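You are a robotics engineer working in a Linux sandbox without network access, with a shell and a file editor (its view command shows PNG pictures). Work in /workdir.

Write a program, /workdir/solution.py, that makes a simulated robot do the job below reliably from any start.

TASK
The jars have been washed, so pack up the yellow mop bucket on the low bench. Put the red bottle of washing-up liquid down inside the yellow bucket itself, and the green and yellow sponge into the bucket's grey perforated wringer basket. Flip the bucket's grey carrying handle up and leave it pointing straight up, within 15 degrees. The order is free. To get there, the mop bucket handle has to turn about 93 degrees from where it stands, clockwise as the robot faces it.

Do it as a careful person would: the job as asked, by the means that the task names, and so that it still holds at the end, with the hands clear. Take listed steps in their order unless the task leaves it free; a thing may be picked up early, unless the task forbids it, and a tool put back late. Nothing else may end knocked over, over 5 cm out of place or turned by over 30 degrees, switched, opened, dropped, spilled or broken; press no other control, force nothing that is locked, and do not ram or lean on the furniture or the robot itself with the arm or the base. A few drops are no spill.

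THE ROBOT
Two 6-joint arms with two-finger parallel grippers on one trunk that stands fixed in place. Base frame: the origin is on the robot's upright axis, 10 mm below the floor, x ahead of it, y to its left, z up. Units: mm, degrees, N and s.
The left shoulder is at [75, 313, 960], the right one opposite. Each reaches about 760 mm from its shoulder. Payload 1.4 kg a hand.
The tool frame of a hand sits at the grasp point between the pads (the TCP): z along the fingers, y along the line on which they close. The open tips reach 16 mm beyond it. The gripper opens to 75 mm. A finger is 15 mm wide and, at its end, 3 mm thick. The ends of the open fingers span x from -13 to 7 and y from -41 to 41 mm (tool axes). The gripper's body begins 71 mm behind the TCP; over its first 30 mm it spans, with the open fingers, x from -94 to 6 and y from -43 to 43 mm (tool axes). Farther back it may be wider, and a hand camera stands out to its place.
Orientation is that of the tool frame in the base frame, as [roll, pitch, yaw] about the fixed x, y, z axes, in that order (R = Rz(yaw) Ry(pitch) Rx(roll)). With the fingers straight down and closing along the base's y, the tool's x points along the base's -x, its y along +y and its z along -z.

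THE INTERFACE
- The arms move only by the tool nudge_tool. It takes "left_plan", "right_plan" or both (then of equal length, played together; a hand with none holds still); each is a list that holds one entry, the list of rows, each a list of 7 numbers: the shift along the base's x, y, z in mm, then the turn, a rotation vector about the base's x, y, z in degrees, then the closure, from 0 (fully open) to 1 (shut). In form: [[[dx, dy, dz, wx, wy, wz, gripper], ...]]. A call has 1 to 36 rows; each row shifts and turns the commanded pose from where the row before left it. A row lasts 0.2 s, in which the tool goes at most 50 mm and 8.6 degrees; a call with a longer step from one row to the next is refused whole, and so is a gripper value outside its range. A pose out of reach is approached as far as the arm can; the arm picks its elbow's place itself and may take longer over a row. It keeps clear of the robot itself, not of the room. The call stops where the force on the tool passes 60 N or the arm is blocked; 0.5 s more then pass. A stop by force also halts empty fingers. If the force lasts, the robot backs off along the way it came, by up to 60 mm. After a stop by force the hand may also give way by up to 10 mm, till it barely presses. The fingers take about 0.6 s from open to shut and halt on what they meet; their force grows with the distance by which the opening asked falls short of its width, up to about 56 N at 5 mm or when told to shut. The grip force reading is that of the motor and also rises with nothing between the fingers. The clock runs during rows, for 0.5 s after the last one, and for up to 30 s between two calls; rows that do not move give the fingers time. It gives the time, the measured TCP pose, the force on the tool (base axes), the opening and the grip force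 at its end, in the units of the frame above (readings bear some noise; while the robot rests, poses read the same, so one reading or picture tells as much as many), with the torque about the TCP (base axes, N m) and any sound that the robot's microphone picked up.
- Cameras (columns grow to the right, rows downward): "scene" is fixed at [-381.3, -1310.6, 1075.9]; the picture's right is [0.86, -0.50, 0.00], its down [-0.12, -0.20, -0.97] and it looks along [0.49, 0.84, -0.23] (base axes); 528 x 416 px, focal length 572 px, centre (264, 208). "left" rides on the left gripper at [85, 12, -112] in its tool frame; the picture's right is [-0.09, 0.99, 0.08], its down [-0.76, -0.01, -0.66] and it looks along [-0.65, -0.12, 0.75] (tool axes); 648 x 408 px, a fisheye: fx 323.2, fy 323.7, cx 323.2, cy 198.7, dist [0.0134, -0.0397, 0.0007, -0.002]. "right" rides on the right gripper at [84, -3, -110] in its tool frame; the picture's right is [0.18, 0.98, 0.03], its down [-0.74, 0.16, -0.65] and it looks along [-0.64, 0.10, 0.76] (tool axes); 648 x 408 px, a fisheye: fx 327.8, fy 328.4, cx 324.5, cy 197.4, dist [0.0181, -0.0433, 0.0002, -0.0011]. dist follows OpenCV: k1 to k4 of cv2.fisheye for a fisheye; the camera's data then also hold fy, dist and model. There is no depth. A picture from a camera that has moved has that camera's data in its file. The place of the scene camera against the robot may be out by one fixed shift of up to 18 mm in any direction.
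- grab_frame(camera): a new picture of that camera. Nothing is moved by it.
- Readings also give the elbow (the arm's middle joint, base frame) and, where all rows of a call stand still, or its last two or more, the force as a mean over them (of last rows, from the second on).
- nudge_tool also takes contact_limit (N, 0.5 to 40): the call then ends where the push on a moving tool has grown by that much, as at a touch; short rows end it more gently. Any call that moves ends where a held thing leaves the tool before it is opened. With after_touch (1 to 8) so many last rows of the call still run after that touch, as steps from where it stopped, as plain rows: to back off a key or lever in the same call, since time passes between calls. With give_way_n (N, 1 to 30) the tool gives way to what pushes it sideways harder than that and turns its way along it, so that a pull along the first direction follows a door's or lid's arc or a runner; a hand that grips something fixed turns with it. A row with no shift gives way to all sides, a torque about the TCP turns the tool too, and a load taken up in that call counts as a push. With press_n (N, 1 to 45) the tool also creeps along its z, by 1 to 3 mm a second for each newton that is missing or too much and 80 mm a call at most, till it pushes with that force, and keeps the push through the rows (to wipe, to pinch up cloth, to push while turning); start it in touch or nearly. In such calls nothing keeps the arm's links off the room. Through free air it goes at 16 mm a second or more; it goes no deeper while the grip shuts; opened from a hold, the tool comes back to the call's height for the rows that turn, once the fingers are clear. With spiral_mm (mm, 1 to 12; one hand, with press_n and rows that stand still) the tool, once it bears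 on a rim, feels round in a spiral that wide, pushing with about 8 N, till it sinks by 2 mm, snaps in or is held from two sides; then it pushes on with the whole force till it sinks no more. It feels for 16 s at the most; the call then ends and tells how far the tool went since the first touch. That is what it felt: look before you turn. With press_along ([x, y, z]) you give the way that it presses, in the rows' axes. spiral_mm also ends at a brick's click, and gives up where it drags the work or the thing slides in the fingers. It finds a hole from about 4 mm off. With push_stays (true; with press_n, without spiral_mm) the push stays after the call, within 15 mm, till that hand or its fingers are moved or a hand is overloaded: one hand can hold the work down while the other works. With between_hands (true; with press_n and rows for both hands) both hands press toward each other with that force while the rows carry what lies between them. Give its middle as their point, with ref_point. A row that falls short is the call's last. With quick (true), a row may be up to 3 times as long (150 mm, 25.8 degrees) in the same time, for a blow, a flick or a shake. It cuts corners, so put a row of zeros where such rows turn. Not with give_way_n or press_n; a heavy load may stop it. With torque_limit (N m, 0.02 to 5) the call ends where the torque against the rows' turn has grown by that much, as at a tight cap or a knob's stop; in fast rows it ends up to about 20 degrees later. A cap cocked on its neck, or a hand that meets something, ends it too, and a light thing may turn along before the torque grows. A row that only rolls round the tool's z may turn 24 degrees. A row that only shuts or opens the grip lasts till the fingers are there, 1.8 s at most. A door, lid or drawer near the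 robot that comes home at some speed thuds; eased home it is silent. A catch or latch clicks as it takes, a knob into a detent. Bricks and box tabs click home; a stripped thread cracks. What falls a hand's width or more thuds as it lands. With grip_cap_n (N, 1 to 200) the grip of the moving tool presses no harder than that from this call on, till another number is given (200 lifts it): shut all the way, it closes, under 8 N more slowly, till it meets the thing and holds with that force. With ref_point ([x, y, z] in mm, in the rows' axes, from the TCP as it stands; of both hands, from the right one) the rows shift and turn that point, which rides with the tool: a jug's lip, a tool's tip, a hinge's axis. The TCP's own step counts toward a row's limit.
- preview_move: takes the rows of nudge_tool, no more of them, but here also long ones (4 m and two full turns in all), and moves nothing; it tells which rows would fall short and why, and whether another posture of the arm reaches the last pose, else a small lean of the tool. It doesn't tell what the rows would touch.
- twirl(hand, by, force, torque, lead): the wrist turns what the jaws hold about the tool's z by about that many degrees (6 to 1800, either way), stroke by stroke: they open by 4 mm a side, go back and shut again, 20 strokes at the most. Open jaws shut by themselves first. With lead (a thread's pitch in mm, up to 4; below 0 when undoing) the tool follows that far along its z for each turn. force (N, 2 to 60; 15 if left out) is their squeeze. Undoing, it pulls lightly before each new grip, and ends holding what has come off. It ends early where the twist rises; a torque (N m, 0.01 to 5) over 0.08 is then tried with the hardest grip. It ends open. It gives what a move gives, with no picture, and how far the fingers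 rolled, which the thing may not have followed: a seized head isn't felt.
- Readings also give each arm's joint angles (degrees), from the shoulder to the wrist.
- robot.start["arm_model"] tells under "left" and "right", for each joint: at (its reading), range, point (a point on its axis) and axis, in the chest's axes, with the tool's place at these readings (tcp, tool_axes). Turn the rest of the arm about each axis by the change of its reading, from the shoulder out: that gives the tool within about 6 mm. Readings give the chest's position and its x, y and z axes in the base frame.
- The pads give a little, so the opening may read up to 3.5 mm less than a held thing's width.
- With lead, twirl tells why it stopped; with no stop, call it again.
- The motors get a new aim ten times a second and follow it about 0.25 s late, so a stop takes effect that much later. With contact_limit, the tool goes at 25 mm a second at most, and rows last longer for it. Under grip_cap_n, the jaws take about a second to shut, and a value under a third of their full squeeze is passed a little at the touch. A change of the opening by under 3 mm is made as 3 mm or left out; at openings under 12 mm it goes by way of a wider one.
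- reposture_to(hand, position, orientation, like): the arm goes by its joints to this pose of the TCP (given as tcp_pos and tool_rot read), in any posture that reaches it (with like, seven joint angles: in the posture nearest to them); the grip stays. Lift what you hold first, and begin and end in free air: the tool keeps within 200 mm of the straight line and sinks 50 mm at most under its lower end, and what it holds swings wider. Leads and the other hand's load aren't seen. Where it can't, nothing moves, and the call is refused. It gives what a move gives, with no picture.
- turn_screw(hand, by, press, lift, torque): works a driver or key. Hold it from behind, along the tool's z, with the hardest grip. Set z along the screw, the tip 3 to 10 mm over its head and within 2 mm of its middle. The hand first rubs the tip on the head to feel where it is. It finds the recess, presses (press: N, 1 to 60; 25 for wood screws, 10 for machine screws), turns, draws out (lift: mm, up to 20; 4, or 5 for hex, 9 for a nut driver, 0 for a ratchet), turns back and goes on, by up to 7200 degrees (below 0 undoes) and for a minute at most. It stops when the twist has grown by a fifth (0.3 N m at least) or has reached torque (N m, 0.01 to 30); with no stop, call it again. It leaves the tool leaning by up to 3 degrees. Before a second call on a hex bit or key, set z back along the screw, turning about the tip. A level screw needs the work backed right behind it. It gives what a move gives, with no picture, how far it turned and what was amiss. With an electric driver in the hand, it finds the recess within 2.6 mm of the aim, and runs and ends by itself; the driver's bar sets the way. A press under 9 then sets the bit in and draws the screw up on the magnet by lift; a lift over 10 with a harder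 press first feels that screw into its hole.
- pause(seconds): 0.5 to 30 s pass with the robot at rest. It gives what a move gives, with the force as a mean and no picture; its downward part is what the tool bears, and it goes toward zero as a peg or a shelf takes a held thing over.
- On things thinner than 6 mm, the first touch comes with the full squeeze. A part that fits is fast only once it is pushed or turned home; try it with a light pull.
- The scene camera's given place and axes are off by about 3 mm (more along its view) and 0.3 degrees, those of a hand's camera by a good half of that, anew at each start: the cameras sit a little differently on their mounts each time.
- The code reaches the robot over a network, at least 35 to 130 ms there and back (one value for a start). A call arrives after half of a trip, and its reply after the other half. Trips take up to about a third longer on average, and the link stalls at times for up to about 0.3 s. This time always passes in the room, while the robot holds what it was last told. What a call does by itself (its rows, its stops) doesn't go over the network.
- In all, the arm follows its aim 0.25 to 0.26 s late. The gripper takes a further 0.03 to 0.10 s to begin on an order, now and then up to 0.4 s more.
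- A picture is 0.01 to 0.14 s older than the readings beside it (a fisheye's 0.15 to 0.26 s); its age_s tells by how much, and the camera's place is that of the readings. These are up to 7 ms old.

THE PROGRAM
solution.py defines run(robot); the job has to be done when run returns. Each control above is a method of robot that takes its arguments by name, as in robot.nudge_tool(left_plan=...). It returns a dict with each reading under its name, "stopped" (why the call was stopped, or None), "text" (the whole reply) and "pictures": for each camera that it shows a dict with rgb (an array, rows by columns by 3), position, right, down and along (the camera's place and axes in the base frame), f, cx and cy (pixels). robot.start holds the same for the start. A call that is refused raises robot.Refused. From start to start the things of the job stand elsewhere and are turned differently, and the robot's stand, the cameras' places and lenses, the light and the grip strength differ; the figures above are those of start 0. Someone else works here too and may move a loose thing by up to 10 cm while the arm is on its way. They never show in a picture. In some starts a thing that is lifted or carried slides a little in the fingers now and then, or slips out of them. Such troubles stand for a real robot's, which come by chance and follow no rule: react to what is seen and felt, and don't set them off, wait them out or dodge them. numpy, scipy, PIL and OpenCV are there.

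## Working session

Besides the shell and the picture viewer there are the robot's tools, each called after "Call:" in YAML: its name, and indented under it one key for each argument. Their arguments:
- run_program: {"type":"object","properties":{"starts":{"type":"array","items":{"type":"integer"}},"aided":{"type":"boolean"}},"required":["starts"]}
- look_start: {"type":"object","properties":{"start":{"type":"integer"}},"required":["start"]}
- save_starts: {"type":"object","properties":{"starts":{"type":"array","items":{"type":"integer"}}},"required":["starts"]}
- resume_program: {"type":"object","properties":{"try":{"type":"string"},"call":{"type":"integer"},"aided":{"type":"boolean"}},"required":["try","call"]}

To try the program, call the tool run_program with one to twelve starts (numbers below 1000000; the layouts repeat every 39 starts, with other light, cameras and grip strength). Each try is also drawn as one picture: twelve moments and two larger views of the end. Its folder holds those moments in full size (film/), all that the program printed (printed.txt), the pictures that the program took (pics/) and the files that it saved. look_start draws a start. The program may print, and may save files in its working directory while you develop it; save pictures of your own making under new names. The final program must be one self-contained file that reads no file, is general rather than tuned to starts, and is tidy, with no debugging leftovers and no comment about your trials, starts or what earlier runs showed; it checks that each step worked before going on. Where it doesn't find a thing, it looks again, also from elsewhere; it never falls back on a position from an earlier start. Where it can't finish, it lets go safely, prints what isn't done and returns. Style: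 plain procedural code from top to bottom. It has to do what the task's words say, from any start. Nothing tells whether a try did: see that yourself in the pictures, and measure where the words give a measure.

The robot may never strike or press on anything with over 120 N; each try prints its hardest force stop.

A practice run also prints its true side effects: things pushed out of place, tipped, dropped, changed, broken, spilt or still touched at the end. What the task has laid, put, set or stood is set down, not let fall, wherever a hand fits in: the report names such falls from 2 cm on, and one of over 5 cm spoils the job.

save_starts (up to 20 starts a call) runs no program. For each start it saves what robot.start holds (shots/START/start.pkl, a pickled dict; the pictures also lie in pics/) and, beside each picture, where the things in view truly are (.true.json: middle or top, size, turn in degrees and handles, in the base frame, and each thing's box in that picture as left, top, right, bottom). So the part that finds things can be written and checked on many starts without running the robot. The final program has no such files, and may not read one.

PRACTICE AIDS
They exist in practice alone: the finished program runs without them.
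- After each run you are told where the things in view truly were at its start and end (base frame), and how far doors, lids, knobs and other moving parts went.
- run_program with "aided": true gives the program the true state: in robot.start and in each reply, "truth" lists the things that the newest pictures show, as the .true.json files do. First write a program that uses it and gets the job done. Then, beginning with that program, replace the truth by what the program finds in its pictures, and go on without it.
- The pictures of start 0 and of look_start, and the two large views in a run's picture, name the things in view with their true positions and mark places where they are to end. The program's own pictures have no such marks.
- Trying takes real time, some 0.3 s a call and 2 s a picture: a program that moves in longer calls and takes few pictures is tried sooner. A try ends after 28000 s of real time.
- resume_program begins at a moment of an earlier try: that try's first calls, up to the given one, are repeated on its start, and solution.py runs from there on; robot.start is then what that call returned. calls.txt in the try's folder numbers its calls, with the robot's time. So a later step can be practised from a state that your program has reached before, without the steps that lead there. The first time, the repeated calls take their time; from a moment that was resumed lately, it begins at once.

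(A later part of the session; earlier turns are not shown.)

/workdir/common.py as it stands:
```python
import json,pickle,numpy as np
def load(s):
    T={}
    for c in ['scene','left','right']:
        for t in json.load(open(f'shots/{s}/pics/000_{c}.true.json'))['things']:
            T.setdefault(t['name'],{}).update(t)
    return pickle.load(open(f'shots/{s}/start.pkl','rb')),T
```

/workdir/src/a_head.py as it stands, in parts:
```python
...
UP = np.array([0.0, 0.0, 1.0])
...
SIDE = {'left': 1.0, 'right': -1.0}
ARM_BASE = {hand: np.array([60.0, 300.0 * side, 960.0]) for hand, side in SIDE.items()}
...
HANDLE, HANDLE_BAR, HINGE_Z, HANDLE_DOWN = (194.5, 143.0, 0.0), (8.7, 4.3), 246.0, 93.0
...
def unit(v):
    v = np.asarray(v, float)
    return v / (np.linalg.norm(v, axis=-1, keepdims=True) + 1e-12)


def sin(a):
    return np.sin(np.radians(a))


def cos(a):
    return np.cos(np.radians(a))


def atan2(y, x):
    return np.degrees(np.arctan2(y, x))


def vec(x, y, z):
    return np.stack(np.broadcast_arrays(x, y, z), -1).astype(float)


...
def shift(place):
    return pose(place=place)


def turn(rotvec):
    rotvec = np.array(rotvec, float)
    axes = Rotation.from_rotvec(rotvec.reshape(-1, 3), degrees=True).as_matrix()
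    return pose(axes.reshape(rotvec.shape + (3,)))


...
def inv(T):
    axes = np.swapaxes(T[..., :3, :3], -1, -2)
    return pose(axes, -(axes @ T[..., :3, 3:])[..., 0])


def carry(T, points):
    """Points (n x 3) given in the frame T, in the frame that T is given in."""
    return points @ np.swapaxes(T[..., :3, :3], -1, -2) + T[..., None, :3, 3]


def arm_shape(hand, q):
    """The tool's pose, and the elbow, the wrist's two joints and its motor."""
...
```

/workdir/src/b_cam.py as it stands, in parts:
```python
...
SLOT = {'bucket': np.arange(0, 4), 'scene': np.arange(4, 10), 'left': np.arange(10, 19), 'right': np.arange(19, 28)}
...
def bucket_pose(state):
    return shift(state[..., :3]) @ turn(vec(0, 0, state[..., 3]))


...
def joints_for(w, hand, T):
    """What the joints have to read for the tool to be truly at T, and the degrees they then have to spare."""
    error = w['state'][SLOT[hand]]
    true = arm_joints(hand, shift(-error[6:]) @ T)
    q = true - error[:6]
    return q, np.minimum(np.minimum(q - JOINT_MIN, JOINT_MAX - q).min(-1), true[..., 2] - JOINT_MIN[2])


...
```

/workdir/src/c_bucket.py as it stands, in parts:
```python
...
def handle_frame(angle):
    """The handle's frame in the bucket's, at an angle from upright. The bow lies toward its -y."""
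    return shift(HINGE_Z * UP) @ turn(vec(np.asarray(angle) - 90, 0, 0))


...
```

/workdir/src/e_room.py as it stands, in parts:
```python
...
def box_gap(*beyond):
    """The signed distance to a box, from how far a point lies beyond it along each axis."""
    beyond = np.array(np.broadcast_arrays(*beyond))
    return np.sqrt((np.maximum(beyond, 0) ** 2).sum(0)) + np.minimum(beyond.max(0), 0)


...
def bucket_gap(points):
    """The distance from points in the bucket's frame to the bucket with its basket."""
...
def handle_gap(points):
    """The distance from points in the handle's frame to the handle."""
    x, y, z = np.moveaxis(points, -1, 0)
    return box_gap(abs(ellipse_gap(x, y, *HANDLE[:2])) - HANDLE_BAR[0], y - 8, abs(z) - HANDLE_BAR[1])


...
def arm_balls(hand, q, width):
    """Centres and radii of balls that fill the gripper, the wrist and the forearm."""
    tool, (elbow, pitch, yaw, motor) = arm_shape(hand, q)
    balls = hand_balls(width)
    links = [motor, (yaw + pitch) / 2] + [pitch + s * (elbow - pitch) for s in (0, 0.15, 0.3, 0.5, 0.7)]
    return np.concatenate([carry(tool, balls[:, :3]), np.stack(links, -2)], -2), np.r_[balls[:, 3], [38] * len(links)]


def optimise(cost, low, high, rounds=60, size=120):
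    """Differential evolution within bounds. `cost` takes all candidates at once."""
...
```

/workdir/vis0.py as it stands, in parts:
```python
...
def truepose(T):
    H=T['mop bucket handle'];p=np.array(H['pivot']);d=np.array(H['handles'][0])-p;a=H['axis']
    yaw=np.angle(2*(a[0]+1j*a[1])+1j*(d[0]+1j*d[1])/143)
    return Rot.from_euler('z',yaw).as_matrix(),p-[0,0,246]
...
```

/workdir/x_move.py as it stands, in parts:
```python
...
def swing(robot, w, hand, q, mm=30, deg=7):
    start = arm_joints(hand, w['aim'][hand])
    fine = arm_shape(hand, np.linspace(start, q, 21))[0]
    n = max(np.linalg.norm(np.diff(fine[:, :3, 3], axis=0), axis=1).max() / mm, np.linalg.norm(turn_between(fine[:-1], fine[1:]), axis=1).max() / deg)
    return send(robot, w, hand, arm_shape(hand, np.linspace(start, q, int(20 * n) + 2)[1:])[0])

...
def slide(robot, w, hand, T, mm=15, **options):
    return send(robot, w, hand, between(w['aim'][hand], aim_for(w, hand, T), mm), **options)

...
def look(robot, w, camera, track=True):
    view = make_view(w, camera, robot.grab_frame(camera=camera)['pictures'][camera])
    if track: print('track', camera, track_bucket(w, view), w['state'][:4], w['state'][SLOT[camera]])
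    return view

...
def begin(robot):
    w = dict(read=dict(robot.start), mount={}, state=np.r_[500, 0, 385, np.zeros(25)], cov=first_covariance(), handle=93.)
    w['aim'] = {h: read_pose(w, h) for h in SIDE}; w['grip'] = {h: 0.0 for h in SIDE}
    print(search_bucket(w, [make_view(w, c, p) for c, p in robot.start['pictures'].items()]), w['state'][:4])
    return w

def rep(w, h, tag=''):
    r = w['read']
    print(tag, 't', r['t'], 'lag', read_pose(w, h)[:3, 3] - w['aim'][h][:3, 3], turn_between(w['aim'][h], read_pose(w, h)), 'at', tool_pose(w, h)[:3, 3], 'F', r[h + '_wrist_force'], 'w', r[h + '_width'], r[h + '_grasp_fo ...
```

```bash
cd /workdir && cat > x_plan.py <<'E'

DOWN = np.diag([-1.0, 1, -1, 1])

def attitude(azimuth, lean, slope, roll):
    return turn(vec(0, 0, azimuth)) @ turn(vec(0, -slope, 0)) @ turn(vec(lean, 0, 0)) @ turn(vec(0, 0, -roll)) @ DOWN

def room(w, hand, T, width, angle=None):
    q, spare = joints_for(w, hand, T)
    points, radii = arm_balls(hand, q + w['state'][SLOT[hand][:6]], width)
    points = points + (T - arm_shape(hand, q + w['state'][SLOT[hand][:6]])[0])[..., None, :3, 3]
    local = carry(inv(bucket_pose(w['state'])), points)
    x, y, z = np.moveaxis(points, -1, 0)
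    other = np.minimum(local[..., 2], np.minimum(box_gap(x - 135, abs(y) - 430, abs(z - 840) - 45), np.hypot(x, y) - 75))
    if w.get('jar') is not None:
        other = np.minimum(other, box_gap(np.hypot(x - w['jar'][0], y - w['jar'][1]) - 180, local[..., 2] - 445))
    return spare, bucket_gap(local) - radii, handle_gap(carry(inv(handle_frame(w['handle'] if angle is None else angle)), local)) - radii, other - radii

EDGE_MID = np.array([[7, 7, 0], [7, -7, 0], [-17, 5, 0], [-17, -5, 0.]])
EDGE_TIP = np.array([[6, 3, 15], [6, -3, 15], [-8, 3, 16], [-8, -3, 16.]])

def handle_stroke(w, hand, p, angles):
    """poses [angles, candidates], ramp, outward normal"""
    frames = (bucket_pose(w['state']) @ handle_frame(angles))
    spot = vec((HANDLE[0] + 8.7) * sin(p[:, 0]), -(HANDLE[1] + 8.7) * cos(p[:, 0]), -4.3)
    out = unit(vec(sin(p[:, 0]) / HANDLE[0], -cos(p[:, 0]) / HANDLE[1], 0)) @ np.swapaxes(frames[:, :3, :3], 1, 2)
    spot, lift = carry(frames, spot), frames[:, None, :3, 2]
    s = np.clip(1 - angles / 75, 0, 1)[:, None, None]
    a = p[:, 1:4] + s * p[:, 4:7]
    T = attitude(atan2(spot[..., 1] - ARM_BASE[hand][1], spot[..., 0] - ARM_BASE[hand][0]), a[..., 0], a[..., 1], a[..., 2])
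    mid, tip = carry(T, EDGE_MID), carry(T, EDGE_TIP)
    back = (mid - tip).mean(2)
    normal = (back * out).sum(-1, keepdims=True) * lift - (back * lift).sum(-1, keepdims=True) * out
    k = (mid * normal[:, :, None]).sum(-1).argmax(-1)[..., None, None]
    mid, tip = (np.take_along_axis(e, k, 2)[:, :, 0] for e in (mid, tip))
    ramp = atan2(((mid - tip) * lift).sum(-1), ((mid - tip) * out).sum(-1))
    return shift(spot - mid) @ T, ramp, out

def plan_handle(w, hand, want=68):
    angles = np.array([93, 75, 50, 25, 0.])
    def parts(p):
        T, ramp, out = handle_stroke(w, hand, p, angles)
        T = np.concatenate([T, [shift(30 * out[0]) @ T[0]]])
        spare, b, hd, o = room(w, hand, T, 0, np.r_[angles, 93][:, None])
        return ramp, spare.min(0), np.minimum(b, hd + 3)[..., 16:].min((0, 2)), o.min((0, 2))
    def cost(p):
        ramp, spare, g, o = parts(p)
        return (abs(ramp[0] - want) + np.maximum(0, abs(ramp[-1] - 10) - 30) + 5 * np.maximum(0, 5 - spare) + 2 * np.maximum(0, 12 - g) + 2 * np.maximum(0, 30 - o)
                + (p[:, 0] / 20) ** 2 + ((p[:, 4:] / 20) ** 2).sum(1) + (p[:, 3] / 80) ** 2)
    p, c = optimise(cost, [-62, -70, -30, -115, -50, -50, -50], [62, 70, 80, 115, 50, 50, 50])
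    ramp, spare, g, o = parts(p[None])
    return c, hand, p, f'{hand} {c:.0f} {p} ramp {ramp[[0,-1],0]} sp {spare[0]:.0f} g {g[0]:.0f} o {o[0]:.0f}'
E
cat > t4.py <<'E'
import time,sys
from common import *
exec(''.join(open(f'src/{f}.py').read() for f in ['a_head','b_cam','c_bucket','e_room'])+open('x_plan.py').read())
from vis0 import truepose
np.set_printoptions(precision=0,suppress=True,linewidth=200)
def one(s):
    st,T=load(s);Rb,pb=truepose(T);yaw=atan2(Rb[1,0],Rb[0,0])
    w=dict(state=np.r_[pb,yaw,np.zeros(24)],handle=93.,jar=T.get('jar lid',{}).get('centre'))
    return f'{s} {yaw:.0f} {w["jar"]} '+' | '.join(plan_handle(w,h)[3] for h in SIDE)
from multiprocessing import Pool
for o in Pool(2).map(one,range(39)):print(o)
E
export OMP_NUM_THREADS=1 OPENBLAS_NUM_THREADS=1; time python t4.py
```

```text
0 164 None left 0 [  4. -36.  51.  -1.   7.  -2.   5.] ramp [ 68. -20.] sp 17 g 13 o 187 | right 9 [ 61. -37.  73.   2.  -2.  -0.  -0.] ramp [68. 38.] sp 6 g 12 o 40
1 -178 [532.0, -499.0, 794.0] left 0 [  3. -35.  32.  -5.   5.  -0.   3.] ramp [ 68. -18.] sp 35 g 25 o 207 | right 3 [ 37. -45.  55.   7.   1.   0.   1.] ramp [68.  6.] sp 6 g 12 o 30
2 1 None left 1 [-18.  52.  57. -14.  -7.  -7.   1.] ramp [ 68. -18.] sp 14 g 13 o 79 | right 0 [-1. 32. 47. -3. -6. -4.  1.] ramp [ 68. -20.] sp 25 g 27 o 200
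3 -165 None left 0 [  1. -40.  32.   1.   2.  -1.  -0.] ramp [ 68. -20.] sp 32 g 26 o 199 | right 12 [ 46. -25.  23.  -1.   1.   1.   1.] ramp [75.  6.] sp 28 g 17 o 30
4 170 None left 0 [  1. -40.  29.   8.   3.  -4.   1.] ramp [ 68. -19.] sp 33 g 23 o 206 | right 15 [ 62. -28.  28.   2.  -0.  -1.   1.] ramp [74. 21.] sp 31 g 13 o 30
5 -178 None left 0 [  3. -41.  36.   8.   7.  -2.   0.] ramp [ 68. -20.] sp 31 g 17 o 187 | right 139 [ 62.  15.  69. -47. -22. -18. -10.] ramp [144.  39.] sp 4 g -10 o 30
6 2 None left 0 [-10.  50.  40.  11.  -9.  -1.  -2.] ramp [ 68. -19.] sp 21 g 22 o 110 | right 0 [ 1. 18. 53. 10. -6. -5. -3.] ramp [ 68. -19.] sp 23 g 24 o 170
7 24 None left 3 [-34.  58.  64.  37.  -1.  -2.  -0.] ramp [68.  9.] sp 6 g 16 o 46 | right 0 [-1. 33. 39.  4. -6. -1. -3.] ramp [ 68. -20.] sp 28 g 19 o 206
8 -8 None left 9 [-42.  31.  22.  -6.   1.   1.  -1.] ramp [73.  2.] sp 31 g 15 o 30 | right 0 [  1.  48.  19. -12.  -3.  -1.   1.] ramp [ 68. -16.] sp 25 g 25 o 208
9 6 None left 2 [-26.  56.  58. -16.   1.  -3.  -1.] ramp [ 68. -16.] sp 6 g 12 o 44 | right 0 [-0. 34. 38.  2. -2. -5. -1.] ramp [ 68. -20.] sp 28 g 24 o 206
10 -169 None left 0 [ -0. -39.  17.   1.   0.  -0.   1.] ramp [ 68. -18.] sp 35 g 26 o 210 | right 17 [ 62. -19.  29. -13.  -1.   0.  -1.] ramp [75. 17.] sp 20 g 16 o 30
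11 -123 None left 0 [  0. -43. -17.  -2.  -0.  -0.   0.] ramp [68.  5.] sp 21 g 17 o 50 | right 119 [ 62.  45.  31. -68. -22.   3.  -9.] ramp [136.  40.] sp 18 g -4 o 26
12 179 None left 0 [ -1. -41.  20.   9.   3.   0.   0.] ramp [ 68. -19.] sp 30 g 25 o 208 | right 15 [ 62. -25.  29.  -5.   0.   0.  -1.] ramp [74. 21.] sp 28 g 15 o 30
13 3 None left 1 [-21.  58.  56. -21.  -6.  -3.  -0.] ramp [ 68. -14.] sp 5 g 13 o 51 | right 0 [ 1. 34. 42. -1. -5. -3. -2.] ramp [ 68. -20.] sp 37 g 26 o 205
14 -175 None left 0 [  0. -34.  40.  -1.   5.  -2.   1.] ramp [ 68. -20.] sp 36 g 25 o 206 | right 4 [ 41. -36.  31.  -0.  -1.   1.  -0.] ramp [68.  2.] sp 5 g 12 o 30
15 -9 [553.0, -550.0, 800.0] left 5 [-44.  33.  30.   4.   1.  -0.   0.] ramp [68.  2.] sp 31 g 14 o 30 | right 0 [-3. 20. 53. 13. -6. -5. -2.] ramp [ 68. -20.] sp 28 g 18 o 45
16 -169 None left 0 [  0. -42.  19.  -0.   2.   0.  -0.] ramp [ 68. -17.] sp 34 g 26 o 210 | right 21 [ 48. -20.  19.   8.   1.  -0.  -2.] ramp [83. 12.] sp 28 g 13 o 30
17 -172 None left 0 [ -0. -38.  29.   3.   4.  -1.   2.] ramp [ 68. -19.] sp 35 g 24 o 207 | right 9 [ 59. -24.  40. -18.   1.   1.  -1.] ramp [68. 20.] sp 30 g 12 o 30
18 -87 None left 2 [28. 39.  8. 20.  2. 10. -4.] ramp [ 68. -10.] sp 29 g 25 o 31 | right 2 [ 22.  11.  43. -59.   7.   0.   7.] ramp [68. -7.] sp 21 g 15 o 32
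19 -6 None left 1 [-20.  53.  70. -18.  -0.  -3.  -3.] ramp [ 68. -17.] sp 6 g 13 o 46 | right 0 [ 1. 36. 39. -0. -3. -3. -2.] ramp [ 68. -19.] sp 24 g 27 o 206
20 -12 None left 1 [-20.  49.  70. -12.   1.  -1.  -2.] ramp [ 68. -18.] sp 5 g 12 o 37 | right 0 [ 3. 35. 40. -0. -5. -4.  0.] ramp [ 68. -18.] sp 35 g 27 o 205
21 -16 None left 0 [ -6.  45.  30.   9. -10.  -2.  -0.] ramp [ 68. -20.] sp 22 g 25 o 94 | right 0 [ 0. 30. 48.  0. -2. -5. -1.] ramp [ 68. -20.] sp 23 g 25 o 180
22 0 None left 1 [-17.  50.  62. -12. -10.  -4.  -5.] ramp [ 68. -11.] sp 15 g 12 o 95 | right 0 [-3. 24. 53.  1. -5. -6. -2.] ramp [ 68. -20.] sp 22 g 25 o 189
23 1 [541.0, -500.0, 794.0] left 5 [-44.  37.  30.  -2.  -0.  -0.   0.] ramp [68.  6.] sp 5 g 12 o 31 | right 0 [-8. 12. 67. 12. -6. -5. -4.] ramp [ 68. -20.] sp 7 g 13 o 32
24 -3 None left 25 [-56.  17.  19.  -8.   1.  -1.  -0.] ramp [86. 18.] sp 25 g 13 o 30 | right 0 [-0. 36. 21.  5. -3. -2. -1.] ramp [ 68. -16.] sp 40 g 25 o 210
25 -165 None left 0 [  1. -40.  20.  -2.   2.  -0.  -1.] ramp [ 68. -18.] sp 36 g 26 o 207 | right 16 [ 62. -19.  26. -16.   0.  -0.  -1.] ramp [74. 14.] sp 39 g 18 o 30
26 -4 None left 0 [-9. 52. 49. 19. -8.  1.  2.] ramp [ 68. -20.] sp 17 g 20 o 72 | right 0 [ 1. 33. 42.  4. -3. -4.  0.] ramp [ 68. -20.] sp 24 g 27 o 194
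27 -99 None left 0 [ 1. 37. 47. -1.  2. -4.  1.] ramp [ 68. -19.] sp 30 g 24 o 39 | right 0 [  1. -36.  36. -11.   4.   1.   1.] ramp [ 68. -20.] sp 35 g 26 o 42
28 -88 None left 0 [ 2. 34. 43.  7. -1. -2. -0.] ramp [ 68. -20.] sp 34 g 25 o 53 | right 0 [ -0. -25.  49.  -4.   1.  -5.   2.] ramp [ 68. -20.] sp 44 g 26 o 44
29 -160 None left 0 [ -1. -45.  34.   1.   1.  -2.   2.] ramp [ 68. -18.] sp 10 g 24 o 207 | right 0 [  9. -49.  61.  14.   8.  -2.  -1.] ramp [ 68. -20.] sp 16 g 14 o 45
30 -151 None left 0 [  1. -46.  41.  -5.   2.  -3.  -3.] ramp [ 68. -19.] sp 15 g 23 o 206 | right 0 [  4. -44.  57.  12.  10.  -0.   3.] ramp [ 68. -20.] sp 17 g 17 o 58
31 9 None left 2 [-25.  59.  61. -23.  -3.  -6.   2.] ramp [ 68. -14.] sp 7 g 12 o 66 | right 0 [-1. 32. 45.  1. -4. -5. -3.] ramp [ 68. -19.] sp 28 g 23 o 205
32 -8 None left 1 [-18.  53.  67. -21.  -1.   2.   1.] ramp [ 68. -19.] sp 10 g 15 o 60 | right 0 [-1. 34. 40.  2. -3. -2. -3.] ramp [ 68. -20.] sp 20 g 27 o 206
33 -86 None left 0 [ 1. 40. 44.  5. -2. -5. -2.] ramp [ 68. -17.] sp 29 g 24 o 99 | right 0 [  3. -11.  56.  -7.   1.  -6.   2.] ramp [ 68. -20.] sp 33 g 27 o 85
34 74 [499.0, -450.0, 807.0] left 95 [ 62. -18.  46.  -8.  -8. -15. -10.] ramp [129.  39.] sp 5 g -0 o 226 | right 31 [-62.  18.  21.   5.   1.  -2.  -1.] ramp [89. 17.] sp 7 g 16 o 30
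35 89 None left 10 [ 61. -56.  69.  11.  -4.  -4.   0.] ramp [68. 40.] sp 5 g 12 o 136 | right 8 [-58.  46.  72.  -6.   1.  -1.   1.] ramp [68. 37.] sp 5 g 12 o 137
36 -158 None left 0 [ -2. -46.  28.   1.   1.   1.   1.] ramp [ 68. -18.] sp 28 g 25 o 208 | right 5 [ 36. -30.  26.  -5.  -1.   1.   0.] ramp [70. -5.] sp 31 g 16 o 30
37 -80 None left 0 [-0. 38. 41.  8. -1. -3.  3.] ramp [ 68. -19.] sp 31 g 25 o 95 | right 0 [  1. -16.  54.  -2.   4.  -5.   0.] ramp [ 68. -20.] sp 36 g 26 o 84
38 12 None left 4 [-40.  52.  68. -12.   2.  -1.  -1.] ramp [68. 12.] sp 6 g 12 o 37 | right 0 [-1. 36. 39. -2. -5. -3. -2.] ramp [ 68. -20.] sp 25 g 21 o 205
real	0m34.743s
user	0m59.795s
sys	0m1.898s
```

```bash
cd /workdir && cat > e5.py <<'E'

def run(robot):
    w = begin(robot); T = robot.truth; h = 'right'
    w['jar'] = T.get('jar lid', {}).get('centre')
    swing(robot, w, 'left', np.array([35, -10, 95, 70, 90, 0.]))
    c, h, p, txt = plan_handle(w, h); print(txt)
    def at(a, off):
        P, ramp, out = handle_stroke(w, h, p[None], np.array([float(a)]))
        return shift(off * out[0, 0]) @ P[0, 0]
    swing(robot, w, h, joints_for(w, h, shift(130 * UP) @ at(93, 35))[0]); look(robot, w, h); rep(w, h)
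    slide(robot, w, h, shift(50 * UP) @ at(93, 35)); look(robot, w, h); rep(w, h)
    slide(robot, w, h, at(93, 30)); look(robot, w, h); rep(w, h)
    for a, off in [(93, 10), (93, 0), (93, -8), (89, -8), (85, -8), (81, -8), (77, -8), (70, -8), (60, -8), (50, -8), (40, -8), (30, -8), (20, -8), (10, -8), (0, -8), (10, -8), (15, 30)]:
        slide(robot, w, h, at(a, off), 4); look(robot, w, h, False); rep(w, h, f"{a} {off} now {T['mop bucket handle']['now']} {T['mop bucket handle']['pivot']}")
    robot.pause(seconds=10); look(robot, w, 'scene', False); print(T['mop bucket handle'])
E
cat > mk.sh <<'E'
cat src/a_head.py src/b_cam.py src/c_bucket.py src/e_room.py x_plan.py x_move.py $1 dev.py > solution.py
E
sh mk.sh e5.py
```

```text
(no output)
```

Call:
run_program:
  starts: [28,2,35]
  aided: true

```text
start 28: the program ran to its end; ended at 58 s after 43 calls; force stops 0; side effects: none; picture: runs/009_start28/film.png
truly, at the start (base frame, mm): washing-up liquid middle [512.0, 354.0, 501.0], turned -42.0 degrees; mop bucket top [550.0, 137.0, 392.0], turned -88.0 degrees; sponge middle [494.0, -224.0, 405.0]; mop bucket top [556.0, -17.0, 545.0], turned -88.0 degrees; mop bucket handle middle [461.0, 43.0, 629.0], turned to 93.0 degrees (shut 93.0, open -93.0)
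truly, at the end (base frame, mm): washing-up liquid middle [512.0, 354.0, 501.0], turned -42.0 degrees; mop bucket top [568.0, 139.0, 392.0], turned -86.0 degrees; sponge middle [494.0, -224.0, 405.0]; mop bucket top [578.0, -16.0, 545.0], turned -86.0 degrees; mop bucket handle middle [571.0, 48.0, 727.0], turned to 2.0 degrees (shut 93.0, open -93.0); mop bucket middle [574.0, 49.0, 533.0], turned -86.0 degrees
truly, parts that move: mop bucket handle turns from 93 (shut) to -93 (open) degrees: 93 at the start, 2 to 93 on the way, 2 at the end
1 lag [-7.2  0.5  2.1] [-0.4  0.1  0.3] at [380.3  37.  608.9] F [-6.0, -2.2, 5.3] w 74.9 0.0
93 0 now 93.0 [564.0, 48.0, 634.0] t 16.5 lag [-7.7 -0.6 -0.1] [-0.5  0.6  0.4] at [389.7  36.3 607.2] F [-4.2, -1.8, 4.0] w 74.9 0.1
93 -8 now 93.0 [571.0, 49.0, 634.0] t 17.7 lag [-8.4 -1.2 -0.9] [-0.6  0.8  0.3] at [397.   36.  606.8] F [-5.2, -3.1, 3.7] w 74.9 0.0
89 -8 now 93.0 [571.0, 49.0, 634.0] t 19.2 lag [-7.2 -1.8 -9. ] [-0.5  0.9  0.3] at [397.6  35.3 608.7] F [0.1, 3.5, -5.7] w 74.9 0.1
85 -8 now 89.8 [571.0, 49.0, 634.0] t 20.6 lag [ -7.7  -2.1 -10.3] [-0.6  1.1  0.4] at [397.4  35.  617.5] F [-0.2, 2.4, -4.9] w 74.9 0.0
81 -8 now 86.4 [571.0, 49.0, 634.0] t 22.0 lag [ -8.2  -2.3 -11.5] [-0.6  1.2  0.6] at [397.8  34.9 626.2] F [-1.2, 2.2, -3.8] w 75.0 0.1
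77 -8 now 82.6 [571.0, 49.0, 634.0] t 23.4 lag [ -8.6  -2.5 -11.5] [-0.7  1.2  0.6] at [399.   34.8 636.2] F [-1.7, 0.9, -1.7] w 74.9 0.0
70 -8 now 76.3 [571.0, 49.0, 634.0] t 25.2 lag [-10.1  -2.9 -12.2] [-1.2  1.4  0.7] at [401.9  34.7 652.5] F [-0.8, 2.6, -2.9] w 75.0 0.1
60 -8 now 67.0 [571.0, 49.0, 634.0] t 27.6 lag [-11.1  -3.4 -12.2] [-1.6  1.7  1. ] at [410.6  34.8 675.7] F [-2.3, 2.5, -2.5] w 74.9 0.1
50 -8 now 58.3 [572.0, 49.0, 634.0] t 29.8 lag [-13.6  -4.1 -13. ] [-1.8  1.7  0.9] at [421.5  34.9 695.9] F [-3.9, -0.1, -1.9] w 75.0 0.1
40 -8 now 47.0 [574.0, 49.0, 634.0] t 32.1 lag [-9.9 -4.5 -8.3] [-1.9  1.   0.1] at [442.2  35.4 718.9] F [-2.9, -0.6, 0.0] w 75.0 0.0
30 -8 now 34.6 [574.0, 49.0, 634.0] t 34.4 lag [-4.9 -2.6 -5.9] [-1.   0.5  0.2] at [467.1  38.4 736.5] F [-4.3, -4.7, 0.8] w 75.0 0.1
20 -8 now 21.4 [574.0, 49.0, 634.0] t 36.8 lag [-0.4  1.9  5.7] [ 0.4 -0.4  0.1] at [493.8  44.2 759.4] F [-0.8, -0.3, 0.1] w 75.0 0.1
10 -8 now 12.2 [574.0, 49.0, 634.0] t 39.0 lag [-1.6  2.3  3. ] [ 0.4 -0.5  0.4] at [516.3  46.  764.1] F [-7.5, -7.0, 2.9] w 75.0 0.1
0 -8 now 2.0 [574.0, 49.0, 634.0] t 41.3 lag [-0.5  2.2  5.6] [ 0.6 -0.7  0.2] at [542.1  47.2 769.6] F [-5.7, -4.4, 1.7] w 75.0 0.1
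10 -8 now 2.0 [574.0, 49.0, 634.0] t 43.5 lag [-0.  -4.2 -8.8] [-0.9  1.  -0.2] at [517.7  39.4 752.3] F [3.6, 4.6, -2.9] w 75.0 0.1
15 30 now 2.0 [574.0, 49.0, 634.0] t 46.5 lag [ 1.5 -0.6 -7.5] [-0.2  0.7  0.1] at [497.4  41.8 787. ] F [4.4, 4.3, -2.4] w 75.0 0.0
{'name': 'mop bucket handle', 'centre': [571.0, 48.0, 727.0], 'handles': [[569.0, 48.0, 777.0]], 'moves': 'turns', 'axis': [0.07, -1.0, 0.0], 'pivot': [574.0, 49.0, 634.0], 'now': 2.0, 'shut_open': [93.0, -93.0]}
calls 43 t 57.3 cpu 4

start 2: the program ran to its end; ended at 53 s after 43 calls; force stops 0; side effects: none; picture: runs/009_start2/film.png
truly, at the start (base frame, mm): washing-up liquid middle [579.0, 343.0, 493.0], turned -93.0 degrees; sponge middle [392.0, -195.0, 397.0]; mop bucket top [621.0, 111.0, 537.0], turned 0.0 degrees; mop bucket handle middle [557.0, 18.0, 622.0], turned to 93.0 degrees (shut 93.0, open -93.0)
truly, at the end (base frame, mm): washing-up liquid middle [579.0, 343.0, 493.0], turned -93.0 degrees; sponge middle [392.0, -195.0, 397.0]; mop bucket handle middle [556.0, 130.0, 719.0], turned to -1.4 degrees (shut 93.0, open -93.0); mop bucket middle [556.0, 128.0, 525.0], turned -2.0 degrees
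truly, parts that move: mop bucket handle turns from 93 (shut) to -93 (open) degrees: 93 at the start, -1.4 to 93 on the way, -1.4 at the end
7] at [547.4 -66.9 598.9] F [-6.2, -5.5, 6.9] w 75.0 0.0
93 0 now 93.0 [559.0, 118.0, 626.0] t 14.8 lag [  2.6 -14.4   1.5] [-0.9  0.5 -1.1] at [550.2 -59.4 598.3] F [-4.6, -6.0, 6.4] w 75.0 0.0
93 -8 now 93.0 [560.0, 125.0, 627.0] t 16.0 lag [  2.5 -14.6   0.4] [-1.2  0.5 -1.2] at [550.1 -51.6 597.5] F [-4.9, -5.7, 3.3] w 75.0 0.0
89 -8 now 93.0 [560.0, 125.0, 626.0] t 17.3 lag [  2.7 -14.3  -9.1] [-1.2  0.5 -1.2] at [550.2 -51.8 598.1] F [6.6, -1.2, -4.9] w 74.8 0.1
85 -8 now 91.6 [559.0, 125.0, 626.0] t 18.6 lag [  1.6 -14.3 -14.3] [-1.8  0.4 -1.5] at [549.1 -51.7 602.9] F [5.5, -1.2, -6.5] w 74.8 0.1
81 -8 now 87.0 [559.0, 126.0, 626.0] t 19.9 lag [  1.6 -15.2 -12.8] [-1.8  0.2 -1.5] at [549.2 -51.6 614.3] F [5.2, -1.7, -4.1] w 75.0 0.1
77 -8 now 84.0 [559.0, 126.0, 626.0] t 21.2 lag [  1.3 -15.9 -14.5] [-1.9  0.3 -1.7] at [548.9 -50.7 622.5] F [6.2, -0.3, -5.3] w 75.0 0.0
70 -8 now 77.4 [558.0, 126.0, 627.0] t 22.9 lag [ -1.1 -16.1 -14.7] [-1.8  1.1 -1.6] at [546.5 -46.5 639.5] F [2.8, -1.6, -5.0] w 75.0 0.0
60 -8 now 69.3 [558.0, 130.0, 628.0] t 25.0 lag [ -1.5 -15.1 -14.5] [-1.4  1.5 -1.2] at [546.2 -35.8 662.8] F [3.6, -1.9, -2.3] w 75.0 0.1
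50 -8 now 60.6 [557.0, 132.0, 628.0] t 27.1 lag [ -3.8 -16.4 -14.5] [-1.4  2.  -1.2] at [544.  -23.7 683.9] F [0.1, -4.5, -0.9] w 75.0 0.1
40 -8 now 41.5 [556.0, 128.0, 626.0] t 29.1 lag [-1.7 -7.9 -7.2] [-0.5  1.6 -0.5] at [546.3   1.6 709.5] F [-7.6, -4.5, 3.3] w 75.0 0.1
30 -8 now 31.4 [556.0, 128.0, 626.0] t 31.2 lag [-1.7 -5.2 -7.6] [-0.1  0.6 -0.2] at [546.6  24.1 724.1] F [3.9, 1.3, -3.6] w 75.0 0.1
20 -8 now 19.2 [556.0, 128.0, 626.0] t 33.3 lag [ 1.4 -1.9  2.9] [ 0.4 -0.5 -0.1] at [550.   49.4 745.9] F [-8.7, -4.7, 3.7] w 75.0 0.0
10 -8 now 8.7 [556.0, 128.0, 626.0] t 35.4 lag [ 2.5 -1.6  6.1] [ 0.3 -0.4 -0.1] at [551.4  73.4 756.4] F [-7.6, -4.4, 1.5] w 75.0 0.1
0 -8 now -1.4 [556.0, 128.0, 626.0] t 37.5 lag [ 2.5 -0.4  6.9] [ 0.5 -0.7 -0.2] at [551.7  99.2 760.3] F [-5.3, -4.0, 1.1] w 75.0 0.1
10 -8 now -1.4 [556.0, 128.0, 626.0] t 39.6 lag [ -3.9  -1.4 -10. ] [-0.9  1.  -0.2] at [544.9  73.6 740.4] F [5.1, 3.7, -2.5] w 75.0 0.0
15 30 now -1.4 [556.0, 128.0, 626.0] t 42.5 lag [ -2.4   0.3 -10.7] [-0.4  0.5 -0. ] at [546.1  53.4 773.2] F [10.9, 5.5, -4.7] w 75.0 0.0
{'name': 'mop bucket handle', 'centre': [556.0, 130.0, 719.0], 'handles': [[556.0, 132.0, 769.0]], 'moves': 'turns', 'axis': [1.0, -0.04, 0.0], 'pivot': [556.0, 128.0, 626.0], 'now': -1.4, 'shut_open': [93.0, -93.0]}
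calls 43 t 53.1 cpu 4

start 35: the program ran to its end; ended at 52 s after 43 calls; force stops 0; side effects: none; picture: runs/009_start35/film.png
truly, at the start (base frame, mm): washing-up liquid middle [478.0, 335.0, 499.0], turned -55.0 degrees; mop bucket top [554.0, -18.0, 391.0], turned 89.0 degrees; sponge middle [447.0, -293.0, 403.0]; mop bucket top [556.0, 137.0, 544.0], turned 89.0 degrees; mop bucket handle middle [648.0, 71.0, 628.0], turned to 93.0 degrees (shut 93.0, open -93.0)
truly, at the end (base frame, mm): washing-up liquid middle [478.0, 335.0, 499.0], turned -55.0 degrees; sponge middle [447.0, -293.0, 403.0]; mop bucket top [547.0, 148.0, 544.0], turned 84.0 degrees; mop bucket handle middle [548.0, 83.0, 725.0], turned to 5.3 degrees (shut 93.0, open -93.0); mop bucket middle [540.0, 84.0, 532.0], turned 84.0 degrees
truly, parts that move: mop bucket handle turns from 93 (shut) to -93 (open) degrees: 93 at the start, 5.3 to 93 on the way, 5.3 at the end
 [-6.0, -3.5, 4.2] w 74.9 0.0
93 0 now 93.0 [554.0, 72.0, 633.0] t 17.4 lag [  8.5 -21.5  -5.8] [-0.8 -0.4 -2.9] at [ 646.1 -127.3  599.1] F [8.4, -2.9, -6.3] w 74.9 0.2
93 -8 now 93.0 [551.0, 80.0, 633.0] t 18.7 lag [  7.7 -20.3  -5.9] [-0.8 -0.3 -2.8] at [ 640.4 -119.9  599.2] F [11.7, -2.6, -10.4] w 74.9 0.1
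89 -8 now 93.0 [549.0, 83.0, 633.0] t 19.9 lag [  2.9 -18.2 -11.8] [-0.9  0.7 -2.6] at [ 635.9 -117.8  598.7] F [8.2, -2.9, -7.8] w 74.9 0.0
85 -8 now 93.0 [547.0, 84.0, 633.0] t 21.1 lag [ -1.1 -18.3 -16.9] [-1.1  1.6 -2.5] at [ 631.9 -117.8  599. ] F [-0.8, -3.1, 0.1] w 74.9 0.0
81 -8 now 92.4 [547.0, 86.0, 634.0] t 22.3 lag [ -1.  -16.4 -18. ] [-1.1  1.8 -2.4] at [ 631.6 -115.9  603.1] F [11.0, -1.7, -10.7] w 74.9 0.0
77 -8 now 88.0 [546.0, 86.0, 634.0] t 23.4 lag [ -0.9 -16.5 -18.8] [-1.2  1.9 -2.5] at [ 631.  -116.   607.6] F [8.2, -1.9, -7.3] w 74.9 0.1
70 -8 now 78.8 [546.0, 86.0, 634.0] t 24.8 lag [ -0.3 -16.8 -17.9] [-1.2  1.7 -2.5] at [ 629.5 -116.2  617.5] F [6.9, -1.2, -7.3] w 74.9 0.1
60 -8 now 65.4 [546.0, 85.0, 634.0] t 26.3 lag [  1.1 -16.8 -17.4] [-1.1  1.4 -2.5] at [ 625.9 -116.2  630. ] F [8.8, -1.5, -8.3] w 74.9 0.0
50 -8 now 51.9 [547.0, 85.0, 633.0] t 27.9 lag [  2.1 -16.6 -15.4] [-1.   1.2 -2.7] at [ 619.9 -115.7  643.2] F [6.1, -2.4, -6.5] w 74.9 0.0
40 -8 now 51.6 [540.0, 84.0, 633.0] t 29.5 lag [  3.3 -14.7 -14.3] [-1.   0.8 -2.6] at [ 612.3 -113.6  654. ] F [5.9, -2.5, -5.9] w 74.9 0.0
30 -8 now 36.2 [540.0, 84.0, 633.0] t 31.9 lag [  2.7  -8.4 -10.6] [-0.7  0.3 -1.8] at [ 608.1 -104.3  688.7] F [7.0, -1.3, -8.7] w 74.9 0.1
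20 -8 now 25.5 [540.0, 84.0, 633.0] t 33.6 lag [ 2.1 -7.  -9.2] [-0.7  0.7 -1.5] at [ 596.  -102.5  696.4] F [5.9, -0.6, -5.2] w 74.9 0.0
10 -8 now 16.0 [540.0, 84.0, 633.0] t 35.2 lag [ 3.5 -5.8 -7.9] [-0.5  0.5 -1.5] at [ 585.  -100.9  701.6] F [5.9, -0.3, -4.6] w 74.9 0.0
0 -8 now 5.3 [540.0, 84.0, 633.0] t 36.8 lag [ 2.6 -4.7 -7.5] [-0.4  0.6 -1.4] at [571.2 -99.4 704. ] F [3.9, 0.1, -3.2] w 74.9 0.0
10 -8 now 5.3 [540.0, 84.0, 633.0] t 38.4 lag [ 3.5 -0.9  5.6] [ 0.1 -0.6 -0.6] at [585.3 -96.1 715.1] F [-6.3, -2.0, 5.4] w 74.9 0.0
15 30 now 5.3 [540.0, 84.0, 633.0] t 41.4 lag [ -3.8   1.1 -12.3] [-0.   1.3 -0.5] at [ 589.6 -123.3  719.4] F [0.1, 0.8, -2.3] w 74.9 0.1
{'name': 'mop bucket handle', 'centre': [548.0, 83.0, 725.0], 'handles': [[553.0, 82.0, 775.0]], 'moves': 'turns', 'axis': [0.11, 0.99, 0.0], 'pivot': [540.0, 84.0, 633.0], 'now': 5.3, 'shut_open': [93.0, -93.0]}
calls 43 t 52.3 cpu 4
```

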